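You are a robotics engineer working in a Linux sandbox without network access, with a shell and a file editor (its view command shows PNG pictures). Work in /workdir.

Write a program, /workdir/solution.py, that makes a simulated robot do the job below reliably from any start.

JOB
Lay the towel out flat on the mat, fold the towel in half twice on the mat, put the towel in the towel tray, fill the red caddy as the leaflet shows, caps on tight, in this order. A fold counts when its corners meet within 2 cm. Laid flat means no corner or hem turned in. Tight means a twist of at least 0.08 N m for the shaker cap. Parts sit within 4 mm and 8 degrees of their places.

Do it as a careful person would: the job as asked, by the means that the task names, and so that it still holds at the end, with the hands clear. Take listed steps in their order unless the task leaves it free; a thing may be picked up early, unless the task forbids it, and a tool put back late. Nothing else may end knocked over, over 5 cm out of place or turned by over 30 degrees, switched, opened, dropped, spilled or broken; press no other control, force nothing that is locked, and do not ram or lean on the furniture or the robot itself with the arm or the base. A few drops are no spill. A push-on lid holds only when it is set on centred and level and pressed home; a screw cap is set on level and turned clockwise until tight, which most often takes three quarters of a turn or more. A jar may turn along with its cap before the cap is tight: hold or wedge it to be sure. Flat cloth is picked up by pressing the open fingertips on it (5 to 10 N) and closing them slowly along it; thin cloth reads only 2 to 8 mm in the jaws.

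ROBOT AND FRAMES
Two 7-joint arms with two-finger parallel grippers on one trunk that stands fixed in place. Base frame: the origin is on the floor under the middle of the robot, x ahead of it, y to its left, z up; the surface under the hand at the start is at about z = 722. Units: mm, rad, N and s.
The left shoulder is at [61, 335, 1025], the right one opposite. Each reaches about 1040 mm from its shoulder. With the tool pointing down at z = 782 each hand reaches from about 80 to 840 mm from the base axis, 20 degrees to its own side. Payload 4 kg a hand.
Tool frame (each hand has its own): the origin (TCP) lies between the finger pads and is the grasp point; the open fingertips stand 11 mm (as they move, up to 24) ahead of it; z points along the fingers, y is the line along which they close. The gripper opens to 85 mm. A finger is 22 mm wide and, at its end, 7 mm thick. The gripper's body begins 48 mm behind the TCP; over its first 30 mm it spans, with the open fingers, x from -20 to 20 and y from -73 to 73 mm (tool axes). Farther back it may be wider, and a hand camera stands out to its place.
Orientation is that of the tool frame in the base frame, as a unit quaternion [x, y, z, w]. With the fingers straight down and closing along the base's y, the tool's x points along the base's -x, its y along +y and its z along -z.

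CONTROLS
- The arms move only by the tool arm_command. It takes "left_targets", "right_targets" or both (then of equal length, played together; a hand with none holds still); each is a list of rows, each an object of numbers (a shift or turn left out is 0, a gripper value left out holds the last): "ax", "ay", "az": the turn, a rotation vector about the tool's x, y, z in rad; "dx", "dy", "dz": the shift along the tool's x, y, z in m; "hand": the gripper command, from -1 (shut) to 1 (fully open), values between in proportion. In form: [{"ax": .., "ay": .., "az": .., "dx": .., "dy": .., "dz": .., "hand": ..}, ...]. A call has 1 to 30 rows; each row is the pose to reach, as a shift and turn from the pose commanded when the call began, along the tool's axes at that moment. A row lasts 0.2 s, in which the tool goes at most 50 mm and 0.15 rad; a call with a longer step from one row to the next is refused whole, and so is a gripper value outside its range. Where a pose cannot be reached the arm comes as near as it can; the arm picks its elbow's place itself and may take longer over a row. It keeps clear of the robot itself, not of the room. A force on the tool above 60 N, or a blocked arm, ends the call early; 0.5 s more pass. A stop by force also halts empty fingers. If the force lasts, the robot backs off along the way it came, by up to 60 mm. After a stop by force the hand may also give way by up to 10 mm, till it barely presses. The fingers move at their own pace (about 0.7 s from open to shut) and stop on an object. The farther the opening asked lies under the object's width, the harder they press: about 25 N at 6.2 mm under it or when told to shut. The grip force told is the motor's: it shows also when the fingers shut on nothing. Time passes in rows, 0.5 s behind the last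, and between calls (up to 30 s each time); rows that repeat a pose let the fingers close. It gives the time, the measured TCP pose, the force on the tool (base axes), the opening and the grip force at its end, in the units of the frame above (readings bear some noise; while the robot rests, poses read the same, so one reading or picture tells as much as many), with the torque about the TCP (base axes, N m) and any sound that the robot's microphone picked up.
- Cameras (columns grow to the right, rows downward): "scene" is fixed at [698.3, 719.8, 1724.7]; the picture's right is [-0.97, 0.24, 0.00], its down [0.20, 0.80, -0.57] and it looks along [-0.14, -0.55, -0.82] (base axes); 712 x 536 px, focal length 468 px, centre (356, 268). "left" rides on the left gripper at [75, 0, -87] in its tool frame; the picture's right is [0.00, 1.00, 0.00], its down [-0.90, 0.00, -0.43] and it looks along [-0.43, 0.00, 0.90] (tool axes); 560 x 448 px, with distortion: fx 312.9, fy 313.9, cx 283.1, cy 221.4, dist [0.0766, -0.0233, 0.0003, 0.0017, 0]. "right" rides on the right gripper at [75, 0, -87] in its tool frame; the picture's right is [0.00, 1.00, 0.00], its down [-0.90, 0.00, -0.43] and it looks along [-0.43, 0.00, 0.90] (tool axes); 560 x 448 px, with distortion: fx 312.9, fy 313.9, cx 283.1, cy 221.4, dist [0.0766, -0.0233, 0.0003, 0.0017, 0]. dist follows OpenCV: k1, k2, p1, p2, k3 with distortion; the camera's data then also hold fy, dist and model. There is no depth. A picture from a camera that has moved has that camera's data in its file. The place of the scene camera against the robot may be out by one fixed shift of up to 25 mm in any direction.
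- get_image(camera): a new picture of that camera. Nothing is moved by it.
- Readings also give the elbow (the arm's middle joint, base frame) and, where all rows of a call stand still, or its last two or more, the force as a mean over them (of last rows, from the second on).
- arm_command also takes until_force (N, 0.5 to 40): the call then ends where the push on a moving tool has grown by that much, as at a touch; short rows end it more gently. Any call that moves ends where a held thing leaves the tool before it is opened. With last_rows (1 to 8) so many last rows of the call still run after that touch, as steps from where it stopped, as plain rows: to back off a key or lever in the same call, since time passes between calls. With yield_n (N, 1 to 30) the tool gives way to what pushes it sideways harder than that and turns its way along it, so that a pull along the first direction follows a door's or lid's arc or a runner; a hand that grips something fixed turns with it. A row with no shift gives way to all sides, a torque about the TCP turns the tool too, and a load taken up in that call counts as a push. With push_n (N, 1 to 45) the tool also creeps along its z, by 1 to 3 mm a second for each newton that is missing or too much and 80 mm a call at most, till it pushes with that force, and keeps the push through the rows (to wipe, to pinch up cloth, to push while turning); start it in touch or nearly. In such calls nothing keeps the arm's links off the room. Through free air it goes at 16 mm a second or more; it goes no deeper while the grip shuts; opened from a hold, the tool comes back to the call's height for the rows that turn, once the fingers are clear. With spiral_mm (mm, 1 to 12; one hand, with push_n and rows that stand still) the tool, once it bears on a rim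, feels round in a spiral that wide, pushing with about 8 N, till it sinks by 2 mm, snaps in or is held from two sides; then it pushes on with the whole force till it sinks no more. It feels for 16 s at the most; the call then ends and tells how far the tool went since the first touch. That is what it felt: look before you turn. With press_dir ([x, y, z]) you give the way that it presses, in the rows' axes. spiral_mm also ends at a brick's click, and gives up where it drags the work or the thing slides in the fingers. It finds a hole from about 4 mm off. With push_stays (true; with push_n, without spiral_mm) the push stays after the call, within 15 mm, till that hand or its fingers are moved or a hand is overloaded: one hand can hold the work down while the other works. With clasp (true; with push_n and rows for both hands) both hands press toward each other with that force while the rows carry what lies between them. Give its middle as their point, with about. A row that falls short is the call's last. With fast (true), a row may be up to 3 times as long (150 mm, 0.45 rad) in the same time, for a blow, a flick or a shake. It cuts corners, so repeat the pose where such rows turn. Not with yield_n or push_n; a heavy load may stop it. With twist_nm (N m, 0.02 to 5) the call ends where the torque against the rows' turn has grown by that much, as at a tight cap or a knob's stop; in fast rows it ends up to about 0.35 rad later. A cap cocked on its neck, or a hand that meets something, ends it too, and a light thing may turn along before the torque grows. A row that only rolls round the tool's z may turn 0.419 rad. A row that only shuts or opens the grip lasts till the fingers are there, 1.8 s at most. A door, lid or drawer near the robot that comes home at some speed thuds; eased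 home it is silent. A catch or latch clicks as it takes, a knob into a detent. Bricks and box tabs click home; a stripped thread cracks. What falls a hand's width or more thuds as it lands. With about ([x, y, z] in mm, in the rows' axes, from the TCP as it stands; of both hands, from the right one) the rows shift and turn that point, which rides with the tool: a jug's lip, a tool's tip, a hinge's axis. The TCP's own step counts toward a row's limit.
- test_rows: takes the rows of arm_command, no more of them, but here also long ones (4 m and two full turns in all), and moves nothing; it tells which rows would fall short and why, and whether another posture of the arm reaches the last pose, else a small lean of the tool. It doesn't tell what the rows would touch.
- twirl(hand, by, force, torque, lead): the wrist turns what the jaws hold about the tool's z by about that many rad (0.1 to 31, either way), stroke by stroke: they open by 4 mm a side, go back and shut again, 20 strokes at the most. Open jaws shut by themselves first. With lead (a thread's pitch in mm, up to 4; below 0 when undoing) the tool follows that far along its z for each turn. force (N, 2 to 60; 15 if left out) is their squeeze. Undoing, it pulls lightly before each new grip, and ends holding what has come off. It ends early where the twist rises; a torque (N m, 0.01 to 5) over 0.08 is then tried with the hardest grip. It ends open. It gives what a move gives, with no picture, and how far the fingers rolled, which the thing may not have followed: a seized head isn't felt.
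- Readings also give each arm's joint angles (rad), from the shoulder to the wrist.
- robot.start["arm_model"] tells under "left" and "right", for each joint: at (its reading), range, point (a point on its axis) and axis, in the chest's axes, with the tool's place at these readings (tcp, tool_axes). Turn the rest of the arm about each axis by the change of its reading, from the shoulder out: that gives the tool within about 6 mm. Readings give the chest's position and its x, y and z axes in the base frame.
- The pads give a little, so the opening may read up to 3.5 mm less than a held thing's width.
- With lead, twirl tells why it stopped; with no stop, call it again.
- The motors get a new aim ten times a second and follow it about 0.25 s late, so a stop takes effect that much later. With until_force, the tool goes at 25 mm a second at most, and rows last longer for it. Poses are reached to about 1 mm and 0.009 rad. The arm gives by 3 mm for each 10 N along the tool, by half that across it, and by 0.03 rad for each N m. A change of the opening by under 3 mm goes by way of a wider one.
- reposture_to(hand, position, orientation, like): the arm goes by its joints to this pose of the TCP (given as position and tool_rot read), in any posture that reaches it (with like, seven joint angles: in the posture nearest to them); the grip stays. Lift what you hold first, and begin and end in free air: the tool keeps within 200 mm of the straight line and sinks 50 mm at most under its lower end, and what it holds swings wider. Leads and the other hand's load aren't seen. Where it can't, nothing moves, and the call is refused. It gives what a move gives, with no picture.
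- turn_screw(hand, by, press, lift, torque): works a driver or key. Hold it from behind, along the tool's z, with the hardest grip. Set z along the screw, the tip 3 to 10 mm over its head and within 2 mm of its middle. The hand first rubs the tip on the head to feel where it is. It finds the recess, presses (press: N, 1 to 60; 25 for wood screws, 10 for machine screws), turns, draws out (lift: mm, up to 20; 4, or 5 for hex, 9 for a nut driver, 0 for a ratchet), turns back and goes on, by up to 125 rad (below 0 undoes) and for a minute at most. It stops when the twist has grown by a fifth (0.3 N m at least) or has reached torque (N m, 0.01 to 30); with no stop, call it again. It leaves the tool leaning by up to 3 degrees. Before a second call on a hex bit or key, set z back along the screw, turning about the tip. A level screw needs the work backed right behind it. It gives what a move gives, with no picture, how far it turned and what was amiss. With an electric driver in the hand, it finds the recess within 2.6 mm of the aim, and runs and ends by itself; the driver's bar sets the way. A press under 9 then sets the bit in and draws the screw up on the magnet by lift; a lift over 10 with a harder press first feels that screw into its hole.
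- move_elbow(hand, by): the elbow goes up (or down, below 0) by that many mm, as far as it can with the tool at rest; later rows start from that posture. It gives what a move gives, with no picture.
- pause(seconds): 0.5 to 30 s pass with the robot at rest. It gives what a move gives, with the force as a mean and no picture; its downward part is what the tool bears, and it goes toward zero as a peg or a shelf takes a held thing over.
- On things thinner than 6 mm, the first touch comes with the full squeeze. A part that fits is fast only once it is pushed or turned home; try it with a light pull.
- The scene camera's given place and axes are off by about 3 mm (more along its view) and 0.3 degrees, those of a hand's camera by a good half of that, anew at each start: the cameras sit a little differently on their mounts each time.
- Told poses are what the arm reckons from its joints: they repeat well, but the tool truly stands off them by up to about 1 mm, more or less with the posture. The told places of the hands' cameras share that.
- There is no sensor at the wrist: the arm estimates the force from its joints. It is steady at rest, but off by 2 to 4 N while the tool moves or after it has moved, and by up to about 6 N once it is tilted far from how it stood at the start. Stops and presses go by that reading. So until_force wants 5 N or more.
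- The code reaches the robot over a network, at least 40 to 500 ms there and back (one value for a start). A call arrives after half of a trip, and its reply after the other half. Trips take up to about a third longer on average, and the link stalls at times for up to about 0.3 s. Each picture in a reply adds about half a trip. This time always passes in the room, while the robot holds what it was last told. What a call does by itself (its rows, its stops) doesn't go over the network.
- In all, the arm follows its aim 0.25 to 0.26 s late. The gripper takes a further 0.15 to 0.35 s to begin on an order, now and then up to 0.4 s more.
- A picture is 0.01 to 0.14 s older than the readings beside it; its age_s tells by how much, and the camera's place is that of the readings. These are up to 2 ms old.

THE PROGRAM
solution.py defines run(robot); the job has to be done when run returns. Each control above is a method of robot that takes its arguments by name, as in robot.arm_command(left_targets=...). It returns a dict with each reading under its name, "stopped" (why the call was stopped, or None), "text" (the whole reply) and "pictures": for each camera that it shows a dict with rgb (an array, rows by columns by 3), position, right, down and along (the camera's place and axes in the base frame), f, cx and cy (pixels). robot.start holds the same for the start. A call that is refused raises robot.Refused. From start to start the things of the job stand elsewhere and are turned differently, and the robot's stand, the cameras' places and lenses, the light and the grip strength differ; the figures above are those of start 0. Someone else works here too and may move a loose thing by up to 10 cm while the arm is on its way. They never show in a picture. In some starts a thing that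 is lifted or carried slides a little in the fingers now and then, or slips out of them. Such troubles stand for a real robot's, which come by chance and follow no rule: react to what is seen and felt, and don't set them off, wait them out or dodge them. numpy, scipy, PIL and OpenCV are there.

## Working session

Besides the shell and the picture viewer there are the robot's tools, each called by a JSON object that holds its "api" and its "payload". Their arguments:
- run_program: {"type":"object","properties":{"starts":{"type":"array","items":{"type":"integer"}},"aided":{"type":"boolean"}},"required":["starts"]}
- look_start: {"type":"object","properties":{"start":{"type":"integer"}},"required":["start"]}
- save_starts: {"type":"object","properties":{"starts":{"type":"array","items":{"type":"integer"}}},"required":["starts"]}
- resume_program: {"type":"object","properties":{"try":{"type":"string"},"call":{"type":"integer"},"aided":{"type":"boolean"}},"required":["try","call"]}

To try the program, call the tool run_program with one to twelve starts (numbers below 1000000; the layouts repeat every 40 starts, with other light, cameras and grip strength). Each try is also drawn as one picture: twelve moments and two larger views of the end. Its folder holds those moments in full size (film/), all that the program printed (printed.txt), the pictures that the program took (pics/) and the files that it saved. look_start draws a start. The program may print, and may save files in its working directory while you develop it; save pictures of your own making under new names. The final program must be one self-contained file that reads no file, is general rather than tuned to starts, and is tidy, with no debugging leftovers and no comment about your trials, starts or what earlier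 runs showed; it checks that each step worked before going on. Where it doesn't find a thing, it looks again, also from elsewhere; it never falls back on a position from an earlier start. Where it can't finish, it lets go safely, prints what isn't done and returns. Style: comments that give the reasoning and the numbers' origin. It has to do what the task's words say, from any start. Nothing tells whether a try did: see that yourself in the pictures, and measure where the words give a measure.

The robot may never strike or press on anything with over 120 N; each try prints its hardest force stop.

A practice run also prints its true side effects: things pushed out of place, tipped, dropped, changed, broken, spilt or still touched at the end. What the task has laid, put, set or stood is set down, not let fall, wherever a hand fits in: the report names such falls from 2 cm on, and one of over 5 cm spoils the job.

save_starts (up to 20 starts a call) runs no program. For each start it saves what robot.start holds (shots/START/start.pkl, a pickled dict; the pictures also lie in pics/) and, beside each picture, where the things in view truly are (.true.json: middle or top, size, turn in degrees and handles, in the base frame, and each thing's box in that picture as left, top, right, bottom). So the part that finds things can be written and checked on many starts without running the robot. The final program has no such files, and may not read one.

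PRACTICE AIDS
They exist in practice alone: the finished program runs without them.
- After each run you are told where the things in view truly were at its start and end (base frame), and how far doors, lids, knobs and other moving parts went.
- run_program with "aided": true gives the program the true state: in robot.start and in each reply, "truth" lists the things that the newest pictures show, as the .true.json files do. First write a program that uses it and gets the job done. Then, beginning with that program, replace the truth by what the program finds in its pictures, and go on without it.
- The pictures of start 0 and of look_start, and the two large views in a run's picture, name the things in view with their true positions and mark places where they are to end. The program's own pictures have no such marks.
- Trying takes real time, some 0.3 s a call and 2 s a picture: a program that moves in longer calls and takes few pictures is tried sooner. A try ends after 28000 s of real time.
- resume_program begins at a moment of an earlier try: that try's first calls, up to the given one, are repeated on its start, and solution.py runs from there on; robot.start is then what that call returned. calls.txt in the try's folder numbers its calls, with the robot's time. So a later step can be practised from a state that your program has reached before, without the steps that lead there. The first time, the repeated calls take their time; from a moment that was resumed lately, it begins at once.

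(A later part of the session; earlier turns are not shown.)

```bash
cd /workdir && cat src/a_base.py src/b_view.py
```

```text
import collections
import copy
import functools
import itertools

import numpy as np
import cv2
from scipy import ndimage
from scipy.optimize import least_squares
from scipy.spatial.transform import Rotation

HANDS = ("left", "right")
OTHER = {"left": "right", "right": "left"}
SIDE = {"left": 1.0, "right": -1.0}
UP = np.array([0.0, 0.0, 1.0])
AHEAD, LEFT = np.array([1.0, 0.0]), np.array([0.0, 1.0])
DOWN = np.diag([-1.0, 1.0, -1.0])   # fingers down, closing along y, camera toward the robot
MAT_Z = 722.0                       # the working surface, from the robot's description
TABLE_Z = 720.0                     # the mat is 2 mm thick
FULL_OPEN = 85.0
FINGERTIP = 24.0                    # how far the half-shut fingertips stand ahead of the TCP

# Sizes in mm, measured with the hands' cameras.
MAT_SIZE = np.array([540.0, 520.0])
TRAY_SIZE = np.array([280.0, 210.0])   # along the middle of its rim
TRAY_FLOOR, TRAY_TOP = 724.0, 746.0
TOWEL = (395.0, 295.0)
PINCH_OPENING = 50.0                # a narrower pinch doesn't raise a ridge in flat cloth
CORNER_INSET = 13.0                 # a fingertip this far inside an edge lies wholly on the cloth
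HANG_Z = 1430.0                     # hung from here by a corner, the towel leaves room for a hand below


class Setback(Exception):
    """A step didn't go as planned; the text says how. Whoever catches it looks again and starts over."""


def vec(*values):
    return np.array(values, float)


def norm(v):
    return float(np.linalg.norm(v))


def unit(v):
    return np.asarray(v, float) / max(norm(v), 1e-9)


def at(xy, z):
    return vec(xy[0], xy[1], z)


def heading(angle):
    return vec(np.cos(angle), np.sin(angle))


def angle_of(v):
    return float(np.arctan2(v[1], v[0]))


def left_of(v):
    return vec(-v[1], v[0])


def wrap(angle, period=2 * np.pi):
    return (angle + period / 2) % period - period / 2


def turn(rotvec):
    return Rotation.from_rotvec(rotvec).as_matrix()


def rotvec_of(matrix):
    return Rotation.from_matrix(matrix).as_rotvec()


def tool(yaw, lean=(0.0, 0.0)):
    """Orientation with the camera on the side `yaw`, the fingers swung from straight down
    toward the level direction `lean` by that vector's length (rad)."""
    return turn([lean[1], -lean[0], 0.0]) @ turn([0.0, 0.0, yaw - np.pi]) @ DOWN


def yaw_and_lean(rot):
    """The inverse of tool()."""
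    z = rot[:, 2]
    lean = unit(z[:2]) * np.arccos(np.clip(-z[2], -1.0, 1.0))
    upright = turn([lean[1], -lean[0], 0.0]).T @ rot
    return angle_of(upright[:, 0]), lean


def tips_ahead(opening):
    """The fingers swing on 57 mm links, so their tips come forward as they close."""
    return FINGERTIP - 13.0 * (opening / FULL_OPEN) ** 2.6


def hand_clearance(pos, rot, opening, points):
    """The least distance from the points to the hand, taken as boxes round the fingertips, the
    fingers, the body and the camera."""
    local = (points - pos) @ rot
    boxes = (((-11.0, -opening / 2 - 9.0, -12.0), (11.0, opening / 2 + 9.0, tips_ahead(opening))),
             ((-20.0, -opening / 2 - 30.0, -48.0), (20.0, opening / 2 + 30.0, -12.0)),
             ((-36.0, -73.0, -200.0), (36.0, 73.0, -48.0)), ((30.0, -35.0, -125.0), (100.0, 35.0, -65.0)))
    return min(np.linalg.norm(np.maximum(np.maximum(low - local, local - high), 0.0), axis=1).min(initial=1e3)
               for low, high in boxes)


class Kinematics:
    """One arm as shoulder ball, elbow hinge and wrist ball, built from the robot's own model."""

    def __init__(self, start, hand):
        model = start["arm_model"][hand]
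        chest, axes = vec(*start["chest position"]), np.array(start["chest axes"], float).T
        self.q0 = vec(*model["at"])
        self.limits = np.array(model["range"], float)
        self.points = np.array(model["point"], float) @ axes.T + chest
        self.axes = np.array([unit(a) for a in model["axis"]]) @ axes.T
        self.tcp0 = axes @ vec(*model["tcp"]) + chest
        self.rot0 = axes @ np.array(model["tool_axes"], float).T
        self.shoulder = self.points[1]
        self.upper = norm(self.points[3] - self.points[1])
        self.fore = norm(self.points[5] - self.points[3])
        self.hand_length = norm(self.tcp0 - self.points[5])

    def forward(self, q):
        """TCP, orientation, and the joints' points and axes at the angles q."""
        rot, shift, points, axes = np.eye(3), np.zeros(3), [], []
        steps = turn(self.axes * (q - self.q0)[:, None])
        for point, axis, step in zip(self.points, self.axes, steps):
            points.append(rot @ point + shift)
            axes.append(rot @ axis)
            shift = shift + rot @ (point - step @ point)
            rot = rot @ step
        return rot @ self.tcp0 + shift, rot @ self.rot0, np.array(points), np.array(axes)

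    def wrist(self, pos, rot):
        return pos - rot[:, 2] * self.hand_length

    def azimuth(self, pos, rot):
        return angle_of(self.wrist(pos, rot) - self.shoulder)

    def elbow(self, pos, rot):
        """The elbow at its highest place for this pose; None if the wrist is out of range."""
        line = self.wrist(pos, rot) - self.shoulder
        d = norm(line)
        if not 265.0 < d < self.upper + self.fore - 8.0:
            return None
        along = (d * d + self.upper ** 2 - self.fore ** 2) / (2 * d)
        rise = unit(UP - line * line[2] / (d * d))
        return self.shoulder + line * along / d + rise * np.sqrt(self.upper ** 2 - along ** 2)

    def wrist_angles(self, pos, rot):
        """The three wrist angles of the elbow-up posture, up to their signs; None if too far."""
        elbow = self.elbow(pos, rot)
        if elbow is None:
            return None
        fore = unit(self.wrist(pos, rot) - elbow)
        level = unit(np.cross(UP, self.wrist(pos, rot) - self.shoulder))
        hinge = unit(np.cross(fore, rot[:, 2]))
        outer = np.cross(rot[:, 2], hinge)
        return vec(np.arctan2(np.cross(level, hinge) @ fore, level @ hinge),
                   np.arccos(np.clip(fore @ rot[:, 2], -1.0, 1.0)),
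                   np.arctan2(np.cross(outer, rot[:, 0]) @ rot[:, 2], outer @ rot[:, 0]))

    def reaches(self, pos, rot, margin=0.1):
        """Whether the elbow-up posture takes this pose with the wrist inside its ranges."""
        angles = self.wrist_angles(pos, rot)
        return angles is not None and bool(np.all(np.abs(angles) < self.limits[4:, 1] - margin))

    def posture(self, pos, rot):
        """Joint angles for this pose with the elbow up and the arm not twisted."""
        elbow = self.elbow(pos, rot)

        def error(q):
            p, r, points, _ = self.forward(q)
            away = np.zeros(3) if elbow is None else (points[3] - elbow) * 0.1
            return np.r_[p - pos, 300.0 * rotvec_of(r @ rot.T), away]
        low, high = self.limits[:, 0] + 0.01, self.limits[:, 1] - 0.01
        seeds = [vec(self.azimuth(pos, rot), 0.5, 0.0, 1.5, 0.0, 1.0, roll) for roll in (0.0, -2.2, 2.2)]
        fits = [least_squares(error, np.clip(s, low, high), bounds=(low, high), max_nfev=40) for s in seeds]
        return min(fits, key=lambda fit: fit.cost).x


class Arms:
    """Moves the two hands through poses given in the base frame."""

    def __init__(self, robot):
        self.robot = robot
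        self.last = robot.start
        self.kin = {h: Kinematics(robot.start, h) for h in HANDS}
        self.camera_error = {h: np.zeros(6) for h in HANDS}
        self.mount = {}     # each camera's place and axes in its tool frame, focal length, middle row
        for hand in HANDS:
            view, (pos, rot) = View(robot.start["pictures"][hand]), self.pose(hand)
            self.mount[hand] = (rot.T @ (view.origin - pos), view.axes @ rot, *view.matrix[1, 1:])

    def pose(self, hand):
        return (vec(*self.last[hand + "_position"]),
                Rotation.from_quat(self.last[hand + "_tool_rot"]).as_matrix())

    def pos(self, hand):
        return self.pose(hand)[0]

    def width(self, hand):
        return float(self.last[hand + "_grip_width"])

    def force(self, hand):
        return vec(*self.last[hand + "_contact_force"])

    def line(self, hand, pos, rot=None, step=45.0, start=None, rows=1):
        """Poses along a straight line. The last joint has a gap in its range where the camera
        faces the shoulder, so the yaw goes the way round that does not cross it."""
        p0, r0 = start or self.pose(hand)
        rot = r0 if rot is None else rot
        pos = np.asarray(pos, float)
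        (y0, l0), (y1, l1) = yaw_and_lean(r0), yaw_and_lean(rot)

        def poses(spin):
            swing = np.hypot(spin, norm(l1 - l0)) + 0.5 * min(abs(spin), norm(l1 - l0))
            n = int(max(rows, np.ceil(norm(pos - p0) / step), np.ceil(swing / 0.14)))
            return [(p0 + (pos - p0) * t, tool(y0 + spin * t, l0 + (l1 - l0) * t))
                    for t in np.arange(1, n + 1) / n]

        def widest_roll(path):
            angles = [self.kin[hand].wrist_angles(*p) for p in [(p0, r0)] + path]
            return max((abs(a[2]) for a in angles if a is not None), default=0.0)
        spin = wrap(y1 - y0)
        path = poses(spin)
        if abs(spin) > 0.5 and widest_roll(path) > 2.8:
            other = poses(spin - np.sign(spin) * 2 * np.pi)
            return other if widest_roll(other) < widest_roll(path) - 0.05 else path
        return path

    def route(self, hand, stops, step=45.0):
        """Lines through several (position, orientation) stops."""
        path = []
        for pos, rot in stops:
            path += self.line(hand, pos, rot, step, path[-1] if path else None)
        return path

    def play(self, paths, grips=None, **options):
        """Runs one list of poses per hand, side by side. grips: opening in mm per hand, one value
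        or one per row. Rows count from the measured pose, so that the arm's sag doesn't add up.
        Returns False if a call ended early."""
        n = max(len(p) for p in paths.values())
        for first in range(0, n, 30):
            call = {}
            for hand, path in paths.items():
                p0, r0 = self.pose(hand)
                rows = []
                for i in range(first, min(first + 30, n)):
                    pos, rot = path[min(i, len(path) - 1)]
                    values = np.r_[r0.T @ (pos - p0) / 1000.0, rotvec_of(r0.T @ rot)]
                    row = dict(zip(("dx", "dy", "dz", "ax", "ay", "az"), values.tolist()))
                    if grips and hand in grips:
                        widths = np.atleast_1d(grips[hand])
                        width = widths[min(i, len(widths) - 1)]
                        row["hand"] = float(np.clip(2.0 * width / FULL_OPEN - 1.0, -1.0, 1.0))
                    rows.append(row)
                call[hand + "_targets"] = rows
            try:
                self.last = self.robot.arm_command(**call, **options)
            except self.robot.Refused as refusal:
                raise Setback("a move was refused: %s" % refusal)
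            if self.last["stopped"] is not None or "out of reach" in self.last["text"]:
                return False
        return True

    def move(self, hand, pos, rot=None, grip=None, step=45.0, **options):
        return self.play({hand: self.line(hand, pos, rot, step)},
                         None if grip is None else {hand: grip}, **options)

    def move_both(self, goals, grips=None, step=45.0, **options):
        """Straight lines that begin and end together. goals: (position, orientation) per hand."""
        n = max(len(self.line(h, *g, step)) for h, g in goals.items())
        return self.play({h: self.line(h, *g, step, rows=n) for h, g in goals.items()}, grips, **options)

    def grip(self, hands, width, **options):
        hands = [hands] if isinstance(hands, str) else hands
        return self.play({h: [self.pose(h)] for h in hands}, {h: width for h in hands}, **options)

    def pause(self, seconds=0.5):
        self.last = self.robot.pause(seconds=seconds)

    def picture(self, camera):
        return self.robot.get_image(camera=camera)["pictures"][camera]

    def look(self, hand):
        return View(self.picture(hand)).corrected(self.camera_error[hand])

    def settle_posture(self, hand):
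        """Wide turns swing the elbow aside or flip the wrist, and later moves then run into a joint's
        end. The elbow is raised with the tool at rest. Unwinding the wrist swings the tool, so that
        is only done with an open hand high above the table."""
        pos, rot = self.pose(hand)
        elbow = self.kin[hand].elbow(pos, rot)
        if elbow is None:
            return
        if norm(elbow - vec(*self.last[hand + "_elbow"])) > 130.0:
            try:
                self.last = self.robot.move_elbow(hand=hand, by=elbow[2] - self.last[hand + "_elbow"][2])
            except self.robot.Refused:
                pass
        joints = self.last[hand + "_joint angles"]
        wound = abs(joints[2]) > 1.3 or (abs(joints[4]) > 2.2 and rot[2, 2] < -0.75)
        if wound and pos[2] > 900.0 and self.width(hand) > FULL_OPEN - 3.0:
            self.reposture(hand, pos, rot)

    def reposture(self, hand, pos, rot):
        kin = self.kin[hand]
        like = kin.posture(pos, rot)
        try:
            self.last = self.robot.reposture_to(hand=hand, position=pos.tolist(), like=like.tolist(),
                                                orientation=Rotation.from_matrix(rot).as_quat().tolist())
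        except self.robot.Refused:
            return False
        return True

    def travel(self, goals, grips=None):
        """Takes hands through free air. A hand that the straight line leaves short goes by its joints."""
        if not self.move_both(goals, grips):
            for hand, (pos, rot) in goals.items():
                if not self.move(hand, pos, rot) and not self.reposture(hand, pos, rot):
                    raise Setback("the %s hand can't get to %s" % (hand, np.round(pos)))
        for hand in goals:
            self.settle_posture(hand)

    def look_pose(self, hand, point, distance, yaw=None, row=150.0):
        """The pose, as upright as the arm's reach allows, in which the hand's camera has `point`
        that far away in the middle of this picture row (the fingers hide the rows below 255)."""
        kin, (place, axes, focal, middle) = self.kin[hand], self.mount[hand]
        outward = unit((point - kin.shoulder)[:2])
        yaw = angle_of(outward) if yaw is None else yaw
        ray = unit(axes[2] + axes[1] * (row - middle) / focal)
        upright = heading(yaw) * np.arctan2(-ray[0], ray[2])
        for lean in sorted(np.arange(-0.6, 1.2, 0.05), key=abs):
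            rot = tool(yaw, upright + outward * lean)
            pos = point - rot @ (place + ray * distance)
            if kin.reaches(pos, rot):
                return pos, rot
        raise Setback("the %s camera can't be aimed at %s" % (hand, np.round(point)))


class View:
    """One picture with the geometry of its camera."""

    def __init__(self, picture):
        self.rgb = np.asarray(picture["rgb"], np.float32)
        self.origin = vec(*picture["position"])
        axes = np.array([picture[k] for k in ("right", "down", "along")], float)
        u, _, vt = np.linalg.svd(axes)
        self.axes = u @ vt
        self.matrix = np.array([[picture["f"], 0.0, picture["cx"]],
                                [0.0, picture.get("fy", picture["f"]), picture["cy"]], [0.0, 0.0, 1.0]])
        self.dist = np.array(picture.get("dist", np.zeros(5)), float)
        self.height, self.width = self.rgb.shape[:2]
        self.last_row = 420.0       # below this the gripper, or what it holds, is in the way

    def corrected(self, error):
        """The same picture with the camera shifted (mm) and turned (mm at 300 mm) in its own axes."""
        view = copy.copy(self)
        view.origin, view.axes = self.origin + error[:3] @ self.axes, turn(error[3:] / 300.0) @ self.axes
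        return view

    def project(self, points):
        """Pixels of base-frame points; points behind the camera land far outside the picture."""
        local = (np.asarray(points, float) - self.origin) @ self.axes.T
        depth = np.maximum(local[..., 2], 1e-3)
        x, y = np.clip(local[..., 0] / depth, -1.6, 1.6), np.clip(local[..., 1] / depth, -1.6, 1.6)
        k1, k2, p1, p2, k3 = self.dist
        r2 = x * x + y * y
        radial = 1.0 + np.minimum(r2, 1.6) * (k1 + np.minimum(r2, 1.6) * (k2 + np.minimum(r2, 1.6) * k3))
        u = x * radial + 2 * p1 * x * y + p2 * (r2 + 2 * x * x)
        v = y * radial + p1 * (r2 + 2 * y * y) + 2 * p2 * x * y
        return np.stack([u * self.matrix[0, 0] + self.matrix[0, 2],
                         v * self.matrix[1, 1] + self.matrix[1, 2]], -1)

    def rays(self, pixels):
        pixels = np.asarray(pixels, np.float64).reshape(-1, 1, 2)
        flat = cv2.undistortPoints(pixels, self.matrix, self.dist).reshape(-1, 2)
        rays = np.c_[flat, np.ones(len(flat))] @ self.axes
        return rays / np.linalg.norm(rays, axis=1, keepdims=True)

    def on_plane(self, pixels, z):
        rays = self.rays(pixels)
        return self.origin + rays * ((z - self.origin[2]) / np.minimum(rays[:, 2], -1e-3))[:, None]

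    def colours(self):
        return colours_of(self.rgb)

    def towel_mask(self):
        """Yellow pixels in or near a broad yellow patch. The room's yellow posts are under 17 pixels wide."""
        def disc(size):
            return cv2.getStructuringElement(cv2.MORPH_ELLIPSE, (size, size))
        yellow = (yellowness(cv2.GaussianBlur(self.rgb, (0, 0), 0.8)) > 0).astype(np.uint8)
        return cv2.dilate(yellow & cv2.dilate(cv2.erode(yellow, disc(17)), disc(81)), np.ones((3, 3)))

    def colours_at(self, points):
        """The colour in which the picture shows each point, and whether it shows it at all."""
        pixels = self.project(points)
        seen = ~self.hidden(pixels)
        u, v = (np.where(seen, pixels[..., i] + 0.5, 0.0).astype(int) for i in (0, 1))
        return np.where(seen, self.colours[v, u], OTHER_COLOUR), seen

    def hidden(self, pixels):
        """Where a hand's camera sees nothing of the table: past its border or behind the open fingers."""
        u, v = pixels[..., 0], pixels[..., 1]
        fingers = (v > 252.0) & (np.abs(u - self.matrix[0, 2]) > 98.0)
        return (u < 2.0) | (u > self.width - 3.0) | (v < 2.0) | (v > self.last_row) | fingers


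def yellowness(rgb):
    """Above 0 on yellow: red and green about equal, and both well over blue. Overexposed yellow pales."""
    r, g, b = rgb[..., 0], rgb[..., 1], rgb[..., 2]
    over_blue = 0.76 * g + 0.8 * np.maximum(g - 215.0, 0.0) - b - 4.0
    return np.minimum(np.minimum(over_blue, 3.0 * (g - 0.66 * r)), 3.0 * (1.16 * r - g))


def contours_of(score, least=30.0):
    """Outer borders of the regions where a picture of scores is above 0, to a third of a pixel,
    the largest first."""
    fine = cv2.resize(cv2.GaussianBlur(score, (0, 0), 0.6), None, fx=3, fy=3, interpolation=cv2.INTER_LINEAR)
    found = cv2.findContours((fine > 0).astype(np.uint8), cv2.RETR_EXTERNAL, cv2.CHAIN_APPROX_NONE)[0]
    found = sorted((c for c in found if cv2.contourArea(c) > 9 * least), key=cv2.contourArea, reverse=True)
    return [(c[:, 0] - 1.0) / 3.0 for c in found]


def area_of(polygon):
    return 0.5 * float(np.sum(polygon[:, 0] * np.roll(polygon[:, 1], -1) - polygon[:, 1] * np.roll(polygon[:, 0], -1)))


def resampled(polygon, step):
    """A closed line with evenly spaced points, anticlockwise."""
    polygon = ndimage.uniform_filter1d(polygon, 3, axis=0, mode="wrap")
    closed = np.vstack([polygon, polygon[:1]])[::1 if area_of(polygon) > 0 else -1]
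    along = np.r_[0.0, np.cumsum(np.linalg.norm(np.diff(closed, axis=0), axis=1))]
    marks = np.arange(0.0, along[-1], step)
    return np.stack([np.interp(marks, along, closed[:, i]) for i in (0, 1)], 1)


def tips_of(line, span, widest):
    """Indices of the outward points of an anticlockwise line whose angle, taken `span` points to
    either side, is under `widest`."""
    before, after = np.roll(line, span, 0) - line, np.roll(line, -span, 0) - line
    angle = np.arctan2(after[:, 0] * before[:, 1] - after[:, 1] * before[:, 0], np.sum(after * before, 1))
    angle = angle % (2 * np.pi)
    return np.flatnonzero((angle < widest) & (angle == ndimage.minimum_filter1d(angle, span + 1, mode="wrap")))


def fit_line(points):
    """A point and the direction of the line through most of the points; outliers lose their weight."""
    weights = np.ones(len(points))
    for _ in range(6):
        middle = weights @ points / weights.sum()
        along = np.linalg.svd((points - middle) * np.sqrt(weights)[:, None], full_matrices=False)[2][0]
        weights = 1.0 / (1.0 + ((points - middle) @ left_of(along) / 1.5) ** 2)
    return middle, along * np.sign(along @ (points[-1] - points[0]) + 1e-9)


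def crossing(a, b):
    """Where two lines, each a point and a direction, cross."""
    return a[0] + a[1] * ((b[0] - a[0]) @ left_of(b[1])) / (a[1] @ left_of(b[1]))


def carve(views, points):
    """Those points that no picture shows beside the towel and all but one show on it. Far things
    that are yellow too shift between the pictures, and so drop out."""
    seen = np.zeros(len(points), int)
    for view in views:
        mask, pixels = view.towel_mask, view.project(points)
        u, v = (np.clip(np.round(pixels[:, i]).astype(int), 0, n - 1) for i, n in ((0, view.width), (1, view.height)))
        on = (mask[v, u] > 0) & (np.abs(pixels - np.c_[u, v]).max(1) < 1.0)
        keep = on | view.hidden(pixels)
        points, seen = points[keep], (seen + on)[keep]
    return points[seen >= max(len(views) - 1, min(len(views), 2))]


def grid(low, high, step):
    return np.stack(np.meshgrid(*(np.arange(a, b, step) for a, b in zip(low, high)), indexing="ij"), -1).reshape(-1, len(low))
```

```bash
cd /workdir && cat src/g_kit.py
```

```text
# How far above its foot each part is gripped: as high as its straight wall allows, so that the
# fingers stay above the pocket.
GRIP_HEIGHT = {TAPE: 0.0, ABSORBER: 41.0, EYEWASH: 41.0, BAG_ROLL: 50.0, GLOVES: 44.0, TUBE: 46.0,
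               SHAKER_CAP: 0.0, DUST_CAP: 0.0}
CAP_RIM = {SHAKER_CAP: 68.0, DUST_CAP: 65.0}    # how far above its bottle's foot a tight cap begins
PAD = 11.0              # the grip point lies this far behind the fingertips
CARRY_Z = TABLE_Z + 112.0   # a carried part's lowest point clears the capped bottles by 2 cm
ROOM = 7.0              # the open fingers stand this far off each side of a part


# A part in the hand: its centre in the tool frame, its width, and its and the tool's pose when it was taken.
Held = collections.namedtuple("Held", "part offset width pose rot")


class Kit:
    """Finds the parts and fills the caddy. All of it lies on the left, so the left hand works alone."""

    def __init__(self, arms, mat):
        self.arms, self.mat, self.kin = arms, mat, arms.kin["left"]
        self.caddy = None
        self.loose = {}         # part: (centre, orientation)
        self.filled = []
        self.held = None        # a Held while the hand has a part
        self.towel = np.zeros((0, 2))   # points on the towel while it lies on the mat
        self.low, self.high = mat + (-290.0, -MAT_SIZE[1] / 2), mat + (320.0, 620.0)

    # Looking.

    def past_mat(self, xy):
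        """How far a place lies outside the mat; below 0 inside."""
        return np.max(np.abs(xy[..., :2] - self.mat) - MAT_SIZE / 2, axis=-1)

    def floor(self, xy):
        """The height of what a part rests on at these places."""
        z = np.where(self.past_mat(xy) < 0.0, MAT_Z, TABLE_Z)
        if self.caddy is not None:
            local = (xy[..., :2] - self.caddy[0][:2]) @ self.caddy[1][:2, :2]
            for low, high, top in BLOCKS[::-1]:
                z = np.where(np.all((local > low) & (local < high), -1), self.caddy[0][2] + top, z)
        return z

    def scan(self):
        """Pictures all over the left of the table show the caddy and every part not yet in it. Where
        one is missing, it may be hidden, so as many again are taken from other places."""
        arms, views = self.arms, []
        wanted = [p for p in PARTS if p not in self.filled]
        for rows, aside in (((440.0, 130.0), 0.0), ((-30.0, 300.0), 0.5)):
            for spot in [(x, y) for k, y in enumerate(rows) for x in (-170.0, 20.0, 200.0)[::(-1) ** k]]:
                point = at(self.mat + spot, MAT_Z)
                yaw = angle_of(point - self.kin.shoulder) + aside
                arms.travel({"left": arms.look_pose("left", point, 450.0, yaw)}, {"left": FULL_OPEN})
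                views.append(arms.look("left"))
            caddy = find_caddy(views, self.filled)
            self.caddy = caddy or self.caddy
            self.loose = self.find_parts(views, wanted, grid(self.low, self.high, 5.0))
            if caddy and len(self.loose) == len(wanted):
                break
        if self.caddy is None:
            raise Setback("the caddy isn't in view")

    def find_parts(self, views, wanted, places):
        """The surest finds come first and claim their ground, since a bottle's label alone looks like a cap."""
        found = {}
        taken = [(self.seat(p)[0], p.radius) for p in self.filled]
        for upright, least in ((True, 0.55), (False, 0.5), (True, 0.3)):
            while True:
                free = places
                for centre, radius in taken:
                    free = free[np.linalg.norm(free - centre[:2], axis=1) > radius + 8.0]
                finds = sorted(((*p.search(views, free, self.floor(free), upright), p) for p in wanted if p not in found),
                               key=lambda find: -find[0])
                finds = [find for find in finds if find[0] > least]
                clash = False
                for _, centre, rot, part in finds:
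                    if any(norm((centre - c)[:2]) < r + 7.0 for c, r in taken):
                        clash = True
                    else:
                        found[part] = (centre, rot)
                        taken.append((centre, part.radius))
                if not clash:
                    break
        return found

    def overhead(self, point, distance, rot, rows=(90.0, 200.0)):
        """The TCP's place from which the camera, at this orientation of the tool, sees a point as
        nearly from above as these picture rows allow."""
        place, axes, focal, middle = self.arms.mount["left"]
        down = axes @ rot.T @ -UP
        row = np.clip(middle + focal * down[1] / max(down[2], 0.1), *rows)
        return point - rot @ (place + unit(axes[2] + axes[1] * (row - middle) / focal) * distance)

    def calibrate(self):
        """The camera sits 1 to 4 mm off its told place, which is more than the pockets forgive."""
        arms, views = self.arms, []
        middle = self.caddy[0] + UP * CADDY_TOP
        for side, distance, row in ((-1.45, 270.0, 130.0), (0.0, 190.0, 130.0), (0.0, 290.0, 210.0), (1.45, 270.0, 130.0)):
            rot = tool(angle_of(middle - self.kin.shoulder) + side)
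            pos = self.overhead(middle, distance, rot, (row, row))
            if self.kin.reaches(pos, rot):
                arms.travel({"left": (pos, rot)}, {"left": FULL_OPEN})
                views.append(View(arms.picture("left")))
        pose = find_caddy(views[:1], self.filled) or self.caddy
        pose, share, error = fit_caddy(views, pose, self.filled, calibrate=True)
        if share < 0.75 or len(views) < 3:
            return False
        self.caddy, arms.camera_error["left"] = pose, error
        return True

    def look_at_caddy(self, rot):
        """Fits the caddy anew, also with a part in the hand. Returns how far it has moved."""
        arms, before = self.arms, self.caddy
        for distance in (290.0, 430.0):
            pos = self.overhead(before[0] + UP * CADDY_TOP, distance, rot, (100.0, 110.0))
            arms.travel({"left": (pos, rot) if self.kin.reaches(pos, rot) else arms.look_pose("left", before[0], distance, row=100.0)})
            view = arms.look("left")
            view.last_row = 195.0 if self.held else view.last_row
            pose, share, _ = fit_caddy([view], before, self.filled)
            pose = pose if share > 0.6 else find_caddy([view], self.filled)
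            if pose:
                self.caddy = pose
                return norm(pose[0] - before[0]) + 100.0 * norm(rotvec_of(pose[1] @ before[1].T))
        raise Setback("the caddy isn't where it was")

    def seated(self, part):
        """Whether the pictures show a part in its place rather than higher up or not there. They are
        taken from two sides, so that height shows."""
        arms, views = self.arms, []
        centre, rot = self.seat(part)
        for side in (0.0, 0.9):
            yaw = angle_of(centre - self.kin.shoulder) + side
            arms.travel({"left": arms.look_pose("left", centre, 240.0, yaw)}, {"left": FULL_OPEN})
            views.append(arms.look("left"))
        right, high = (part.likeness(views, centre + np.c_[grid((-3.0, -3.0), (3.1, 3.1), 1.5), np.full(25, z)], rot).max()
                       for z in (0.0, 16.0))
        return right > 0.25 and right > high

    def seat(self, part):
        """Centre and orientation of a part in its place in the caddy."""
        pos, rot = self.caddy
        if part in BOTTLE_OF:
            local = at(PLACES[BOTTLE_OF[part]], CADDY_FLOOR + CAP_RIM[part] + part.height / 2)
        else:
            local = at(PLACES[part], CADDY_FLOOR + part.height / 2)
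        return pos + rot @ local, rot

    # Planning.

    def obstacles(self, but=()):
        """Points on the caddy and the parts."""
        poses = {**self.loose, **{p: self.seat(p) for p in self.filled}}
        clouds = [centre + part.vertices @ rot.T for part, (centre, rot) in poses.items() if part not in but]
        clouds += [centre + part.points[::2] @ rot.T for part, (centre, rot) in poses.items() if part not in but]
        tops = [np.c_[g, np.full(len(g), z)] for low, high, z in BLOCKS for g in [grid(low, np.add(high, 0.1), 6.0)]]
        clouds += [np.c_[self.towel[::2], np.full(len(self.towel[::2]), MAT_Z + 3.0)]] * (len(but) > 0)
        return np.vstack(clouds + [self.caddy[0] + np.vstack(tops) @ self.caddy[1].T])

    def holds_of(self, part, centre, rot, leans, points):
        """The ways to hold a part that rests at this pose, as (cost, lean, width, TCP, orientation). The fingers
        close level and across the part, and may lean about that line."""
        upright = rot[2, 2] > 0.7
        if not upright:
            yaws = angle_of(rot[:, 2]) + vec(0.0, np.pi)
        elif part.box:
            yaws = angle_of(rot[:, 1]) + np.arange(4) * np.pi / 2
        else:
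            yaws = np.arange(24) * np.pi / 12 + angle_of(self.caddy[1][:, 0])
        floor = centre[2] + (part.vertices @ rot[2]).min()
        holds = []
        for lean, yaw in itertools.product(leans, yaws):
            now = tool(yaw, heading(yaw) * lean)
            width = np.ptp(part.vertices @ rot.T @ now[:, 1])
            point = centre + rot[:, 2] * (max(GRIP_HEIGHT[part], 0.0 if upright else part.height / 2) - part.height / 2)
            # The lower corner of a fingertip, 22 mm wide, stays 2.5 mm above the table.
            point[2] = max(point[2], floor + 2.5 + PAD * np.cos(lean) + 11.0 * abs(np.sin(lean)))
            pos = point - now[:, 2] * (tips_ahead(width) - PAD)
            if self.kin.reaches(pos, now, 0.15) and self.kin.reaches(pos + UP * 115.0, now, 0.15):
                gap = hand_clearance(pos, now, width + 2 * ROOM, points)
                aside = abs(wrap(yaw - angle_of(centre - self.kin.shoulder)))
                if gap > 1.0 and aside < 2.4:
                    holds.append((3.0 * abs(lean) + 0.2 * aside ** 2 + 0.25 * max(14.0 - gap, 0.0) + 0.1 * width,
                                  lean, width, pos, now))
        return sorted(holds, key=lambda hold: hold[0])

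    def plan(self, part, goal, leans):
        """The best pair of a hold where the part is and one at the goal that are the same hold of the
        part: (TCP, orientation) of the first and the orientation of the second. None if there is none."""
        centre, rot = self.loose[part]
        points = self.obstacles([part, BOTTLE_OF.get(part)] if goal[0][2] > TABLE_Z + 60.0 else [part])
        pairs = []
        for cost, lean, width, pos, now in self.holds_of(part, centre, rot, leans, self.obstacles([part])):
            if rot[2, 2] < 0.7 < goal[1][2, 2]:     # standing it up swings the hand by a right angle
                lean += np.sign(now[:, 0] @ at(rot[:, 2], 0.0)) * np.pi / 2
            if -0.61 < lean < 1.2 and all(abs(lean - pair[1]) > 0.01 or abs(width - pair[2]) > 5.0 for pair in pairs):
                pairs.append((cost, lean, width, pos, now))
        pairs = [(cost + end[0], pos, now, end[4]) for cost, lean, width, pos, now in pairs
                 for end in self.holds_of(part, *goal, [lean], points) if abs(end[2] - width) < 5.0]
        return min(pairs, key=lambda pair: pair[0])[1:] if pairs else None

    def free_spots(self, part, least_y):
        """Places on level ground with room for the fingers all round, the handiest first."""
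        spots = grid((self.low[0] + 55.0, least_y), self.high - 80.0, 15.0)
        spots = spots[np.abs(self.past_mat(spots)) > part.radius + 14.0]
        points = np.vstack([self.obstacles([part])[::3, :2], self.towel])
        gaps = np.array([np.linalg.norm(points - spot, axis=1).min() for spot in spots]) - part.radius
        reach = np.linalg.norm(spots - self.kin.shoulder[:2], axis=1)
        cost = 6.0 * np.maximum(75.0 - gaps, 0.0) + np.abs(reach - 560.0) + 0.3 * np.linalg.norm(spots - self.loose[part][0][:2], axis=1)
        return [spots[i] for i in np.argsort(cost) if gaps[i] > 25.0][:12]

    # Handling.

    def sight(self, part, rot, distance):
        """Looks at a loose part from above and notes its pose. Returns how far it has moved."""
        arms, (centre, turned) = self.arms, self.loose[part]
        pos = self.overhead(centre, distance, rot)
        arms.travel({"left": (pos, rot) if self.kin.reaches(pos, rot) else arms.look_pose("left", centre, distance)}, {"left": FULL_OPEN})
        view = arms.look("left")
        places = grid(centre[:2] - 16.0, centre[:2] + 16.1, 4.0)
        likeness, found, now = part.search([view], places, self.floor(centre), turned[2, 2] > 0.7)
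        if likeness < 0.25:
            found, now = centre, turned
        found, now, share = part.refine([view], found, now)
        if share < 0.55:
            raise Setback("the %s isn't where it was" % part.name)
        self.loose[part] = (found, now)
        return norm(found - centre)

    def pick(self, part, goal, leans):
        """Takes a part so that it can be put at the goal. Returns the tool's orientation there."""
        arms = self.arms
        plan = self.plan(part, goal, leans)
        if plan:
            self.sight(part, plan[1], 220.0)
            plan = self.plan(part, goal, leans)
        if not plan:
            return None
        pos, rot, end = plan
        centre, turned = self.loose[part]
        width = np.ptp(part.vertices @ turned.T @ rot[:, 1])
        above = pos + UP * max(centre[2] + (part.vertices @ turned[2]).max() + 45.0 - pos[2], 60.0)
        arms.travel({"left": (at(pos, max(above[2], TABLE_Z + 125.0)), rot)})
        # Someone may have moved it meanwhile.
        if part.likeness([arms.look("left")], centre[None], turned)[0] < 0.2:
            raise Setback("the %s has moved" % part.name)
        arms.move("left", above, grip=width + 2 * ROOM)
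        if not arms.move("left", pos, step=6.0, until_force=9.0):
            arms.move("left", above + UP * 30.0)
            raise Setback("the fingers met something beside the %s" % part.name)
        arms.grip("left", 0.0)
        if not -5.0 < arms.width("left") - width < 2.5:
            self.let_go(width)
            raise Setback("the fingers missed the %s" % part.name)
        pos, rot = arms.pose("left")
        # The closing fingers have pushed it to their middle.
        self.held = Held(part, rot.T @ (centre - pos) * (1.0, 0.0, 1.0), width, self.loose.pop(part), rot)
        self.carry(at(pos, pos[2] + CARRY_Z - TABLE_Z), rot)
        return end

    def check_grip(self):
        if self.arms.width("left") < self.held.width - 6.0:
            part, self.held = self.held.part, None
            raise Setback("the %s slipped out of the fingers" % part.name)

    def carry(self, pos, rot):
        """Through free air with a part. A call also ends early where the part leaves the fingers."""
        if not self.arms.move("left", pos, rot):
            self.check_grip()
            self.arms.travel({"left": (pos, rot)})
        self.arms.settle_posture("left")
        self.check_grip()

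    def let_go(self, width):
        arms = self.arms
        arms.grip("left", width + 9.0)
        arms.move("left", at(arms.pos("left"), max(arms.pos("left")[2] + 45.0, TABLE_Z + 125.0)))
        self.held = None

    def above(self, centre):
        """How far the held part's centre is above this one, by the hand's pose."""
        pos, rot = self.arms.pose("left")
        return (pos + rot @ self.held.offset - centre)[2]

    def lower(self, centre, rot, clear):
        """Brings the held part over `centre` and lowers it from `clear` mm above till it bears."""
        pos = centre - rot @ self.held.offset
        self.carry(pos + UP * max(CARRY_Z - centre[2] + self.held.part.height / 2, clear), rot)
        self.carry(pos + UP * clear, rot)
        self.arms.move("left", pos - UP * 5.0, step=2.5, until_force=6.0)
        self.check_grip()

    def press(self, force, **options):
        pose = self.arms.pose("left")
        self.arms.play({"left": [pose] * 8}, push_n=force, press_dir=(pose[1].T @ -UP).tolist(), **options)
        self.check_grip()

    def set_down(self, pose, rot):
        """The way down begins high enough for a part that has slid in the fingers."""
        held = self.held
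        self.lower(pose[0], rot, 22.0)
        self.let_go(held.width)
        self.loose[held.part] = pose

    def set_aside(self, part, least_y):
        """Stands a part upright on a free spot. One that lies so that the hand can't stand it up is
        first laid down with its top away from the shoulder, which suits that hold."""
        lying = self.loose[part][1][2, 2] < 0.7
        for upright, spot in itertools.product((True, False)[:1 + lying], self.free_spots(part, least_y)):
            outward = angle_of(spot - self.kin.shoulder[:2])
            turned = turn(UP * (outward + np.pi / 2))
            if not upright:
                turned = turn(UP * wrap(outward - angle_of(self.loose[part][1][:, 2]))) @ self.loose[part][1]
            goal = (at(spot, self.floor(spot) - (part.vertices @ turned[2]).min()), turned)
            rot = self.pick(part, goal, np.arange(-0.4, 1.11, 0.1))
            if rot is not None:
                return self.set_down(goal, rot)
        raise Setback("the hand can't take the %s where it is" % part.name)

    def fetch(self, part, leans):
        """Takes a part for its place. One that lies, leans on the mat's edge or is too far for that
        hold is first stood on a better spot."""
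        for _ in range(4):
            centre, rot = self.loose[part]
            if rot[2, 2] > 0.7 and abs(self.past_mat(centre)) > part.radius + 5.0:
                end = self.pick(part, self.seat(part), leans)
                if end is not None:
                    return end
            self.set_aside(part, self.mat[1] - 60.0)
        raise Setback("the hand can't bring the %s to its place" % part.name)

    def recover(self):
        """After a setback: a part still held goes back to where it was taken, and the hand rises."""
        arms = self.arms
        if self.held:
            self.carry(at(arms.pos("left"), max(arms.pos("left")[2], CARRY_Z + 50.0)), arms.pose("left")[1])
            self.set_down(self.held.pose, self.held.rot)
        arms.move("left", at(arms.pos("left"), max(arms.pos("left")[2], CARRY_Z + 30.0)))

    # Filling.

    def insert(self, part, rot, attempt):
        """Whether the held part has gone down into its pocket. On the rim it stands 14 mm or more too
        high. A push slides it off the rim's chamfer; the spiral comes last, since it drags the caddy."""
        centre = self.seat(part)[0]
        self.lower(centre, rot, 40.0)
        if self.above(centre) > 4.0:
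            self.press(10.0)
        if self.above(centre) > 9.0 and attempt:
            self.press(10.0, spiral_mm=4.0)
        return self.above(centre) < 9.0

    def push_on(self, part, rot, attempt):
        """Whether the dust cap has snapped on, which takes 10 to 20 N."""
        self.lower(self.seat(part)[0], rot, 22.0)
        heard = self.arms.last["text"]
        for force in (12.0, 22.0):
            self.press(force)
            heard += self.arms.last["text"]
        return "snap" in heard

    def screw_on(self, part, rot, attempt):
        """Whether the shaker cap is tight. Pressing down wedges the bottle on the pocket's floor, so that it
        doesn't turn along. The cap passes on all the twist that is felt, and 0.16 N m is twice what is asked."""
        arms, stroke = self.arms, 1.6
        self.lower(self.seat(part)[0], rot, 18.0)
        pos, turned = arms.pos("left"), 0.0
        for count in range(10):
            rows = [(pos, rot @ turn(UP * angle)) for angle in np.r_[0.0, 0.0, np.arange(0.0, stroke + 0.01, 0.2)]]
            stopped = not arms.play({"left": rows}, push_n=12.0 + 2.0 * count, twist_nm=0.16)
            self.check_grip()
            turned += rotvec_of(rot.T @ arms.pose("left")[1])[2]
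            if stopped and "torque" in arms.last["text"]:
                break
            arms.grip("left", self.held.width + 9.0)
            arms.move("left", pos - UP * min(0.5 * turned, 4.0), rot)
            arms.grip("left", 0.0)
            pos = at(pos, arms.pos("left")[2])
        else:
            return False
        if turned < 1.5:    # too early for a tight cap: it is cocked, and is turned back
            arms.move("left", pos, rot @ turn(UP * -0.5))
        return turned >= 1.5

    def place(self, part):
        """One part from the table to its place, checked by touch and then by eye."""
        way = {SHAKER_CAP: self.screw_on, DUST_CAP: self.push_on}.get(part, self.insert)
        rot = self.fetch(part, [0.0] if part in BOTTLE_OF else np.arange(-0.4, 0.41, 0.1))
        for attempt in range(2):
            self.look_at_caddy(rot)
            if way(part, rot, attempt):
                break
            self.carry(self.arms.pos("left") + UP * 60.0, self.arms.pose("left")[1])
        else:   # most likely it has slid in the fingers, and a new grip cures that
            raise Setback("the %s doesn't go into its place" % part.name)
        self.let_go(self.held.width)
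        self.filled.append(part)
        self.look_at_caddy(self.arms.pose("left")[1])
        if not self.seated(part):
            self.filled.remove(part)
            raise Setback("the %s doesn't sit in its place" % part.name)

    def persist(self, part, step):
        """Does a step with a part, after each setback anew from a fresh look. Returns whether it worked."""
        for attempt in range(6):
            try:
                if attempt or part not in self.loose:
                    self.recover()
                    self.scan()
                if part not in self.loose:
                    raise Setback("the %s isn't in view" % part.name)
                step(part)
                return True
            except Setback as setback:
                print(setback)
        return False

    def fill(self):
        """The parts in the leaflet's order. Returns those that are not in their places."""
        self.towel, self.loose = np.zeros((0, 2)), {}
        for part in PARTS:
            if BOTTLE_OF.get(part, part) in self.filled + [part]:
                self.persist(part, self.place)
        self.recover()
        return [part for part in PARTS if part not in self.filled]

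    # Making room for the towel.

    def in_the_way(self, corner_x):
        """The parts that the towel or the hands could knock over: along the lane, beside the towel, and
        where the left hand leans over while it flattens the corner at `corner_x`."""
        def near(part, centre):
            reach = 190.0 if abs(centre[0] - corner_x) < 80.0 + part.radius and part.height > 30.0 else 120.0
            return (centre[1] - part.radius < self.mat[1] + reach
                    or np.linalg.norm(self.towel - centre[:2], axis=1).min() < part.radius + 18.0)
        return [part for part, (centre, _) in self.loose.items() if near(part, centre)]

    def clear(self, towel, corner_x):
        """Sets aside what is in the way, but for parts so near the towel that the fingers would take it
        along. Returns whether all parts are known to be out of the way."""
        self.towel = towel.points
        for part in self.in_the_way(corner_x):
            if part in self.loose and cv2.pointPolygonTest(self.towel.astype(np.float32), tuple(self.loose[part][0][:2].tolist()),
                                                           True) < -part.radius - 4.0:
                self.persist(part, lambda part: self.set_aside(part, self.mat[1] + 230.0))
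        return len(self.loose) == len(PARTS) and not self.in_the_way(corner_x)
```

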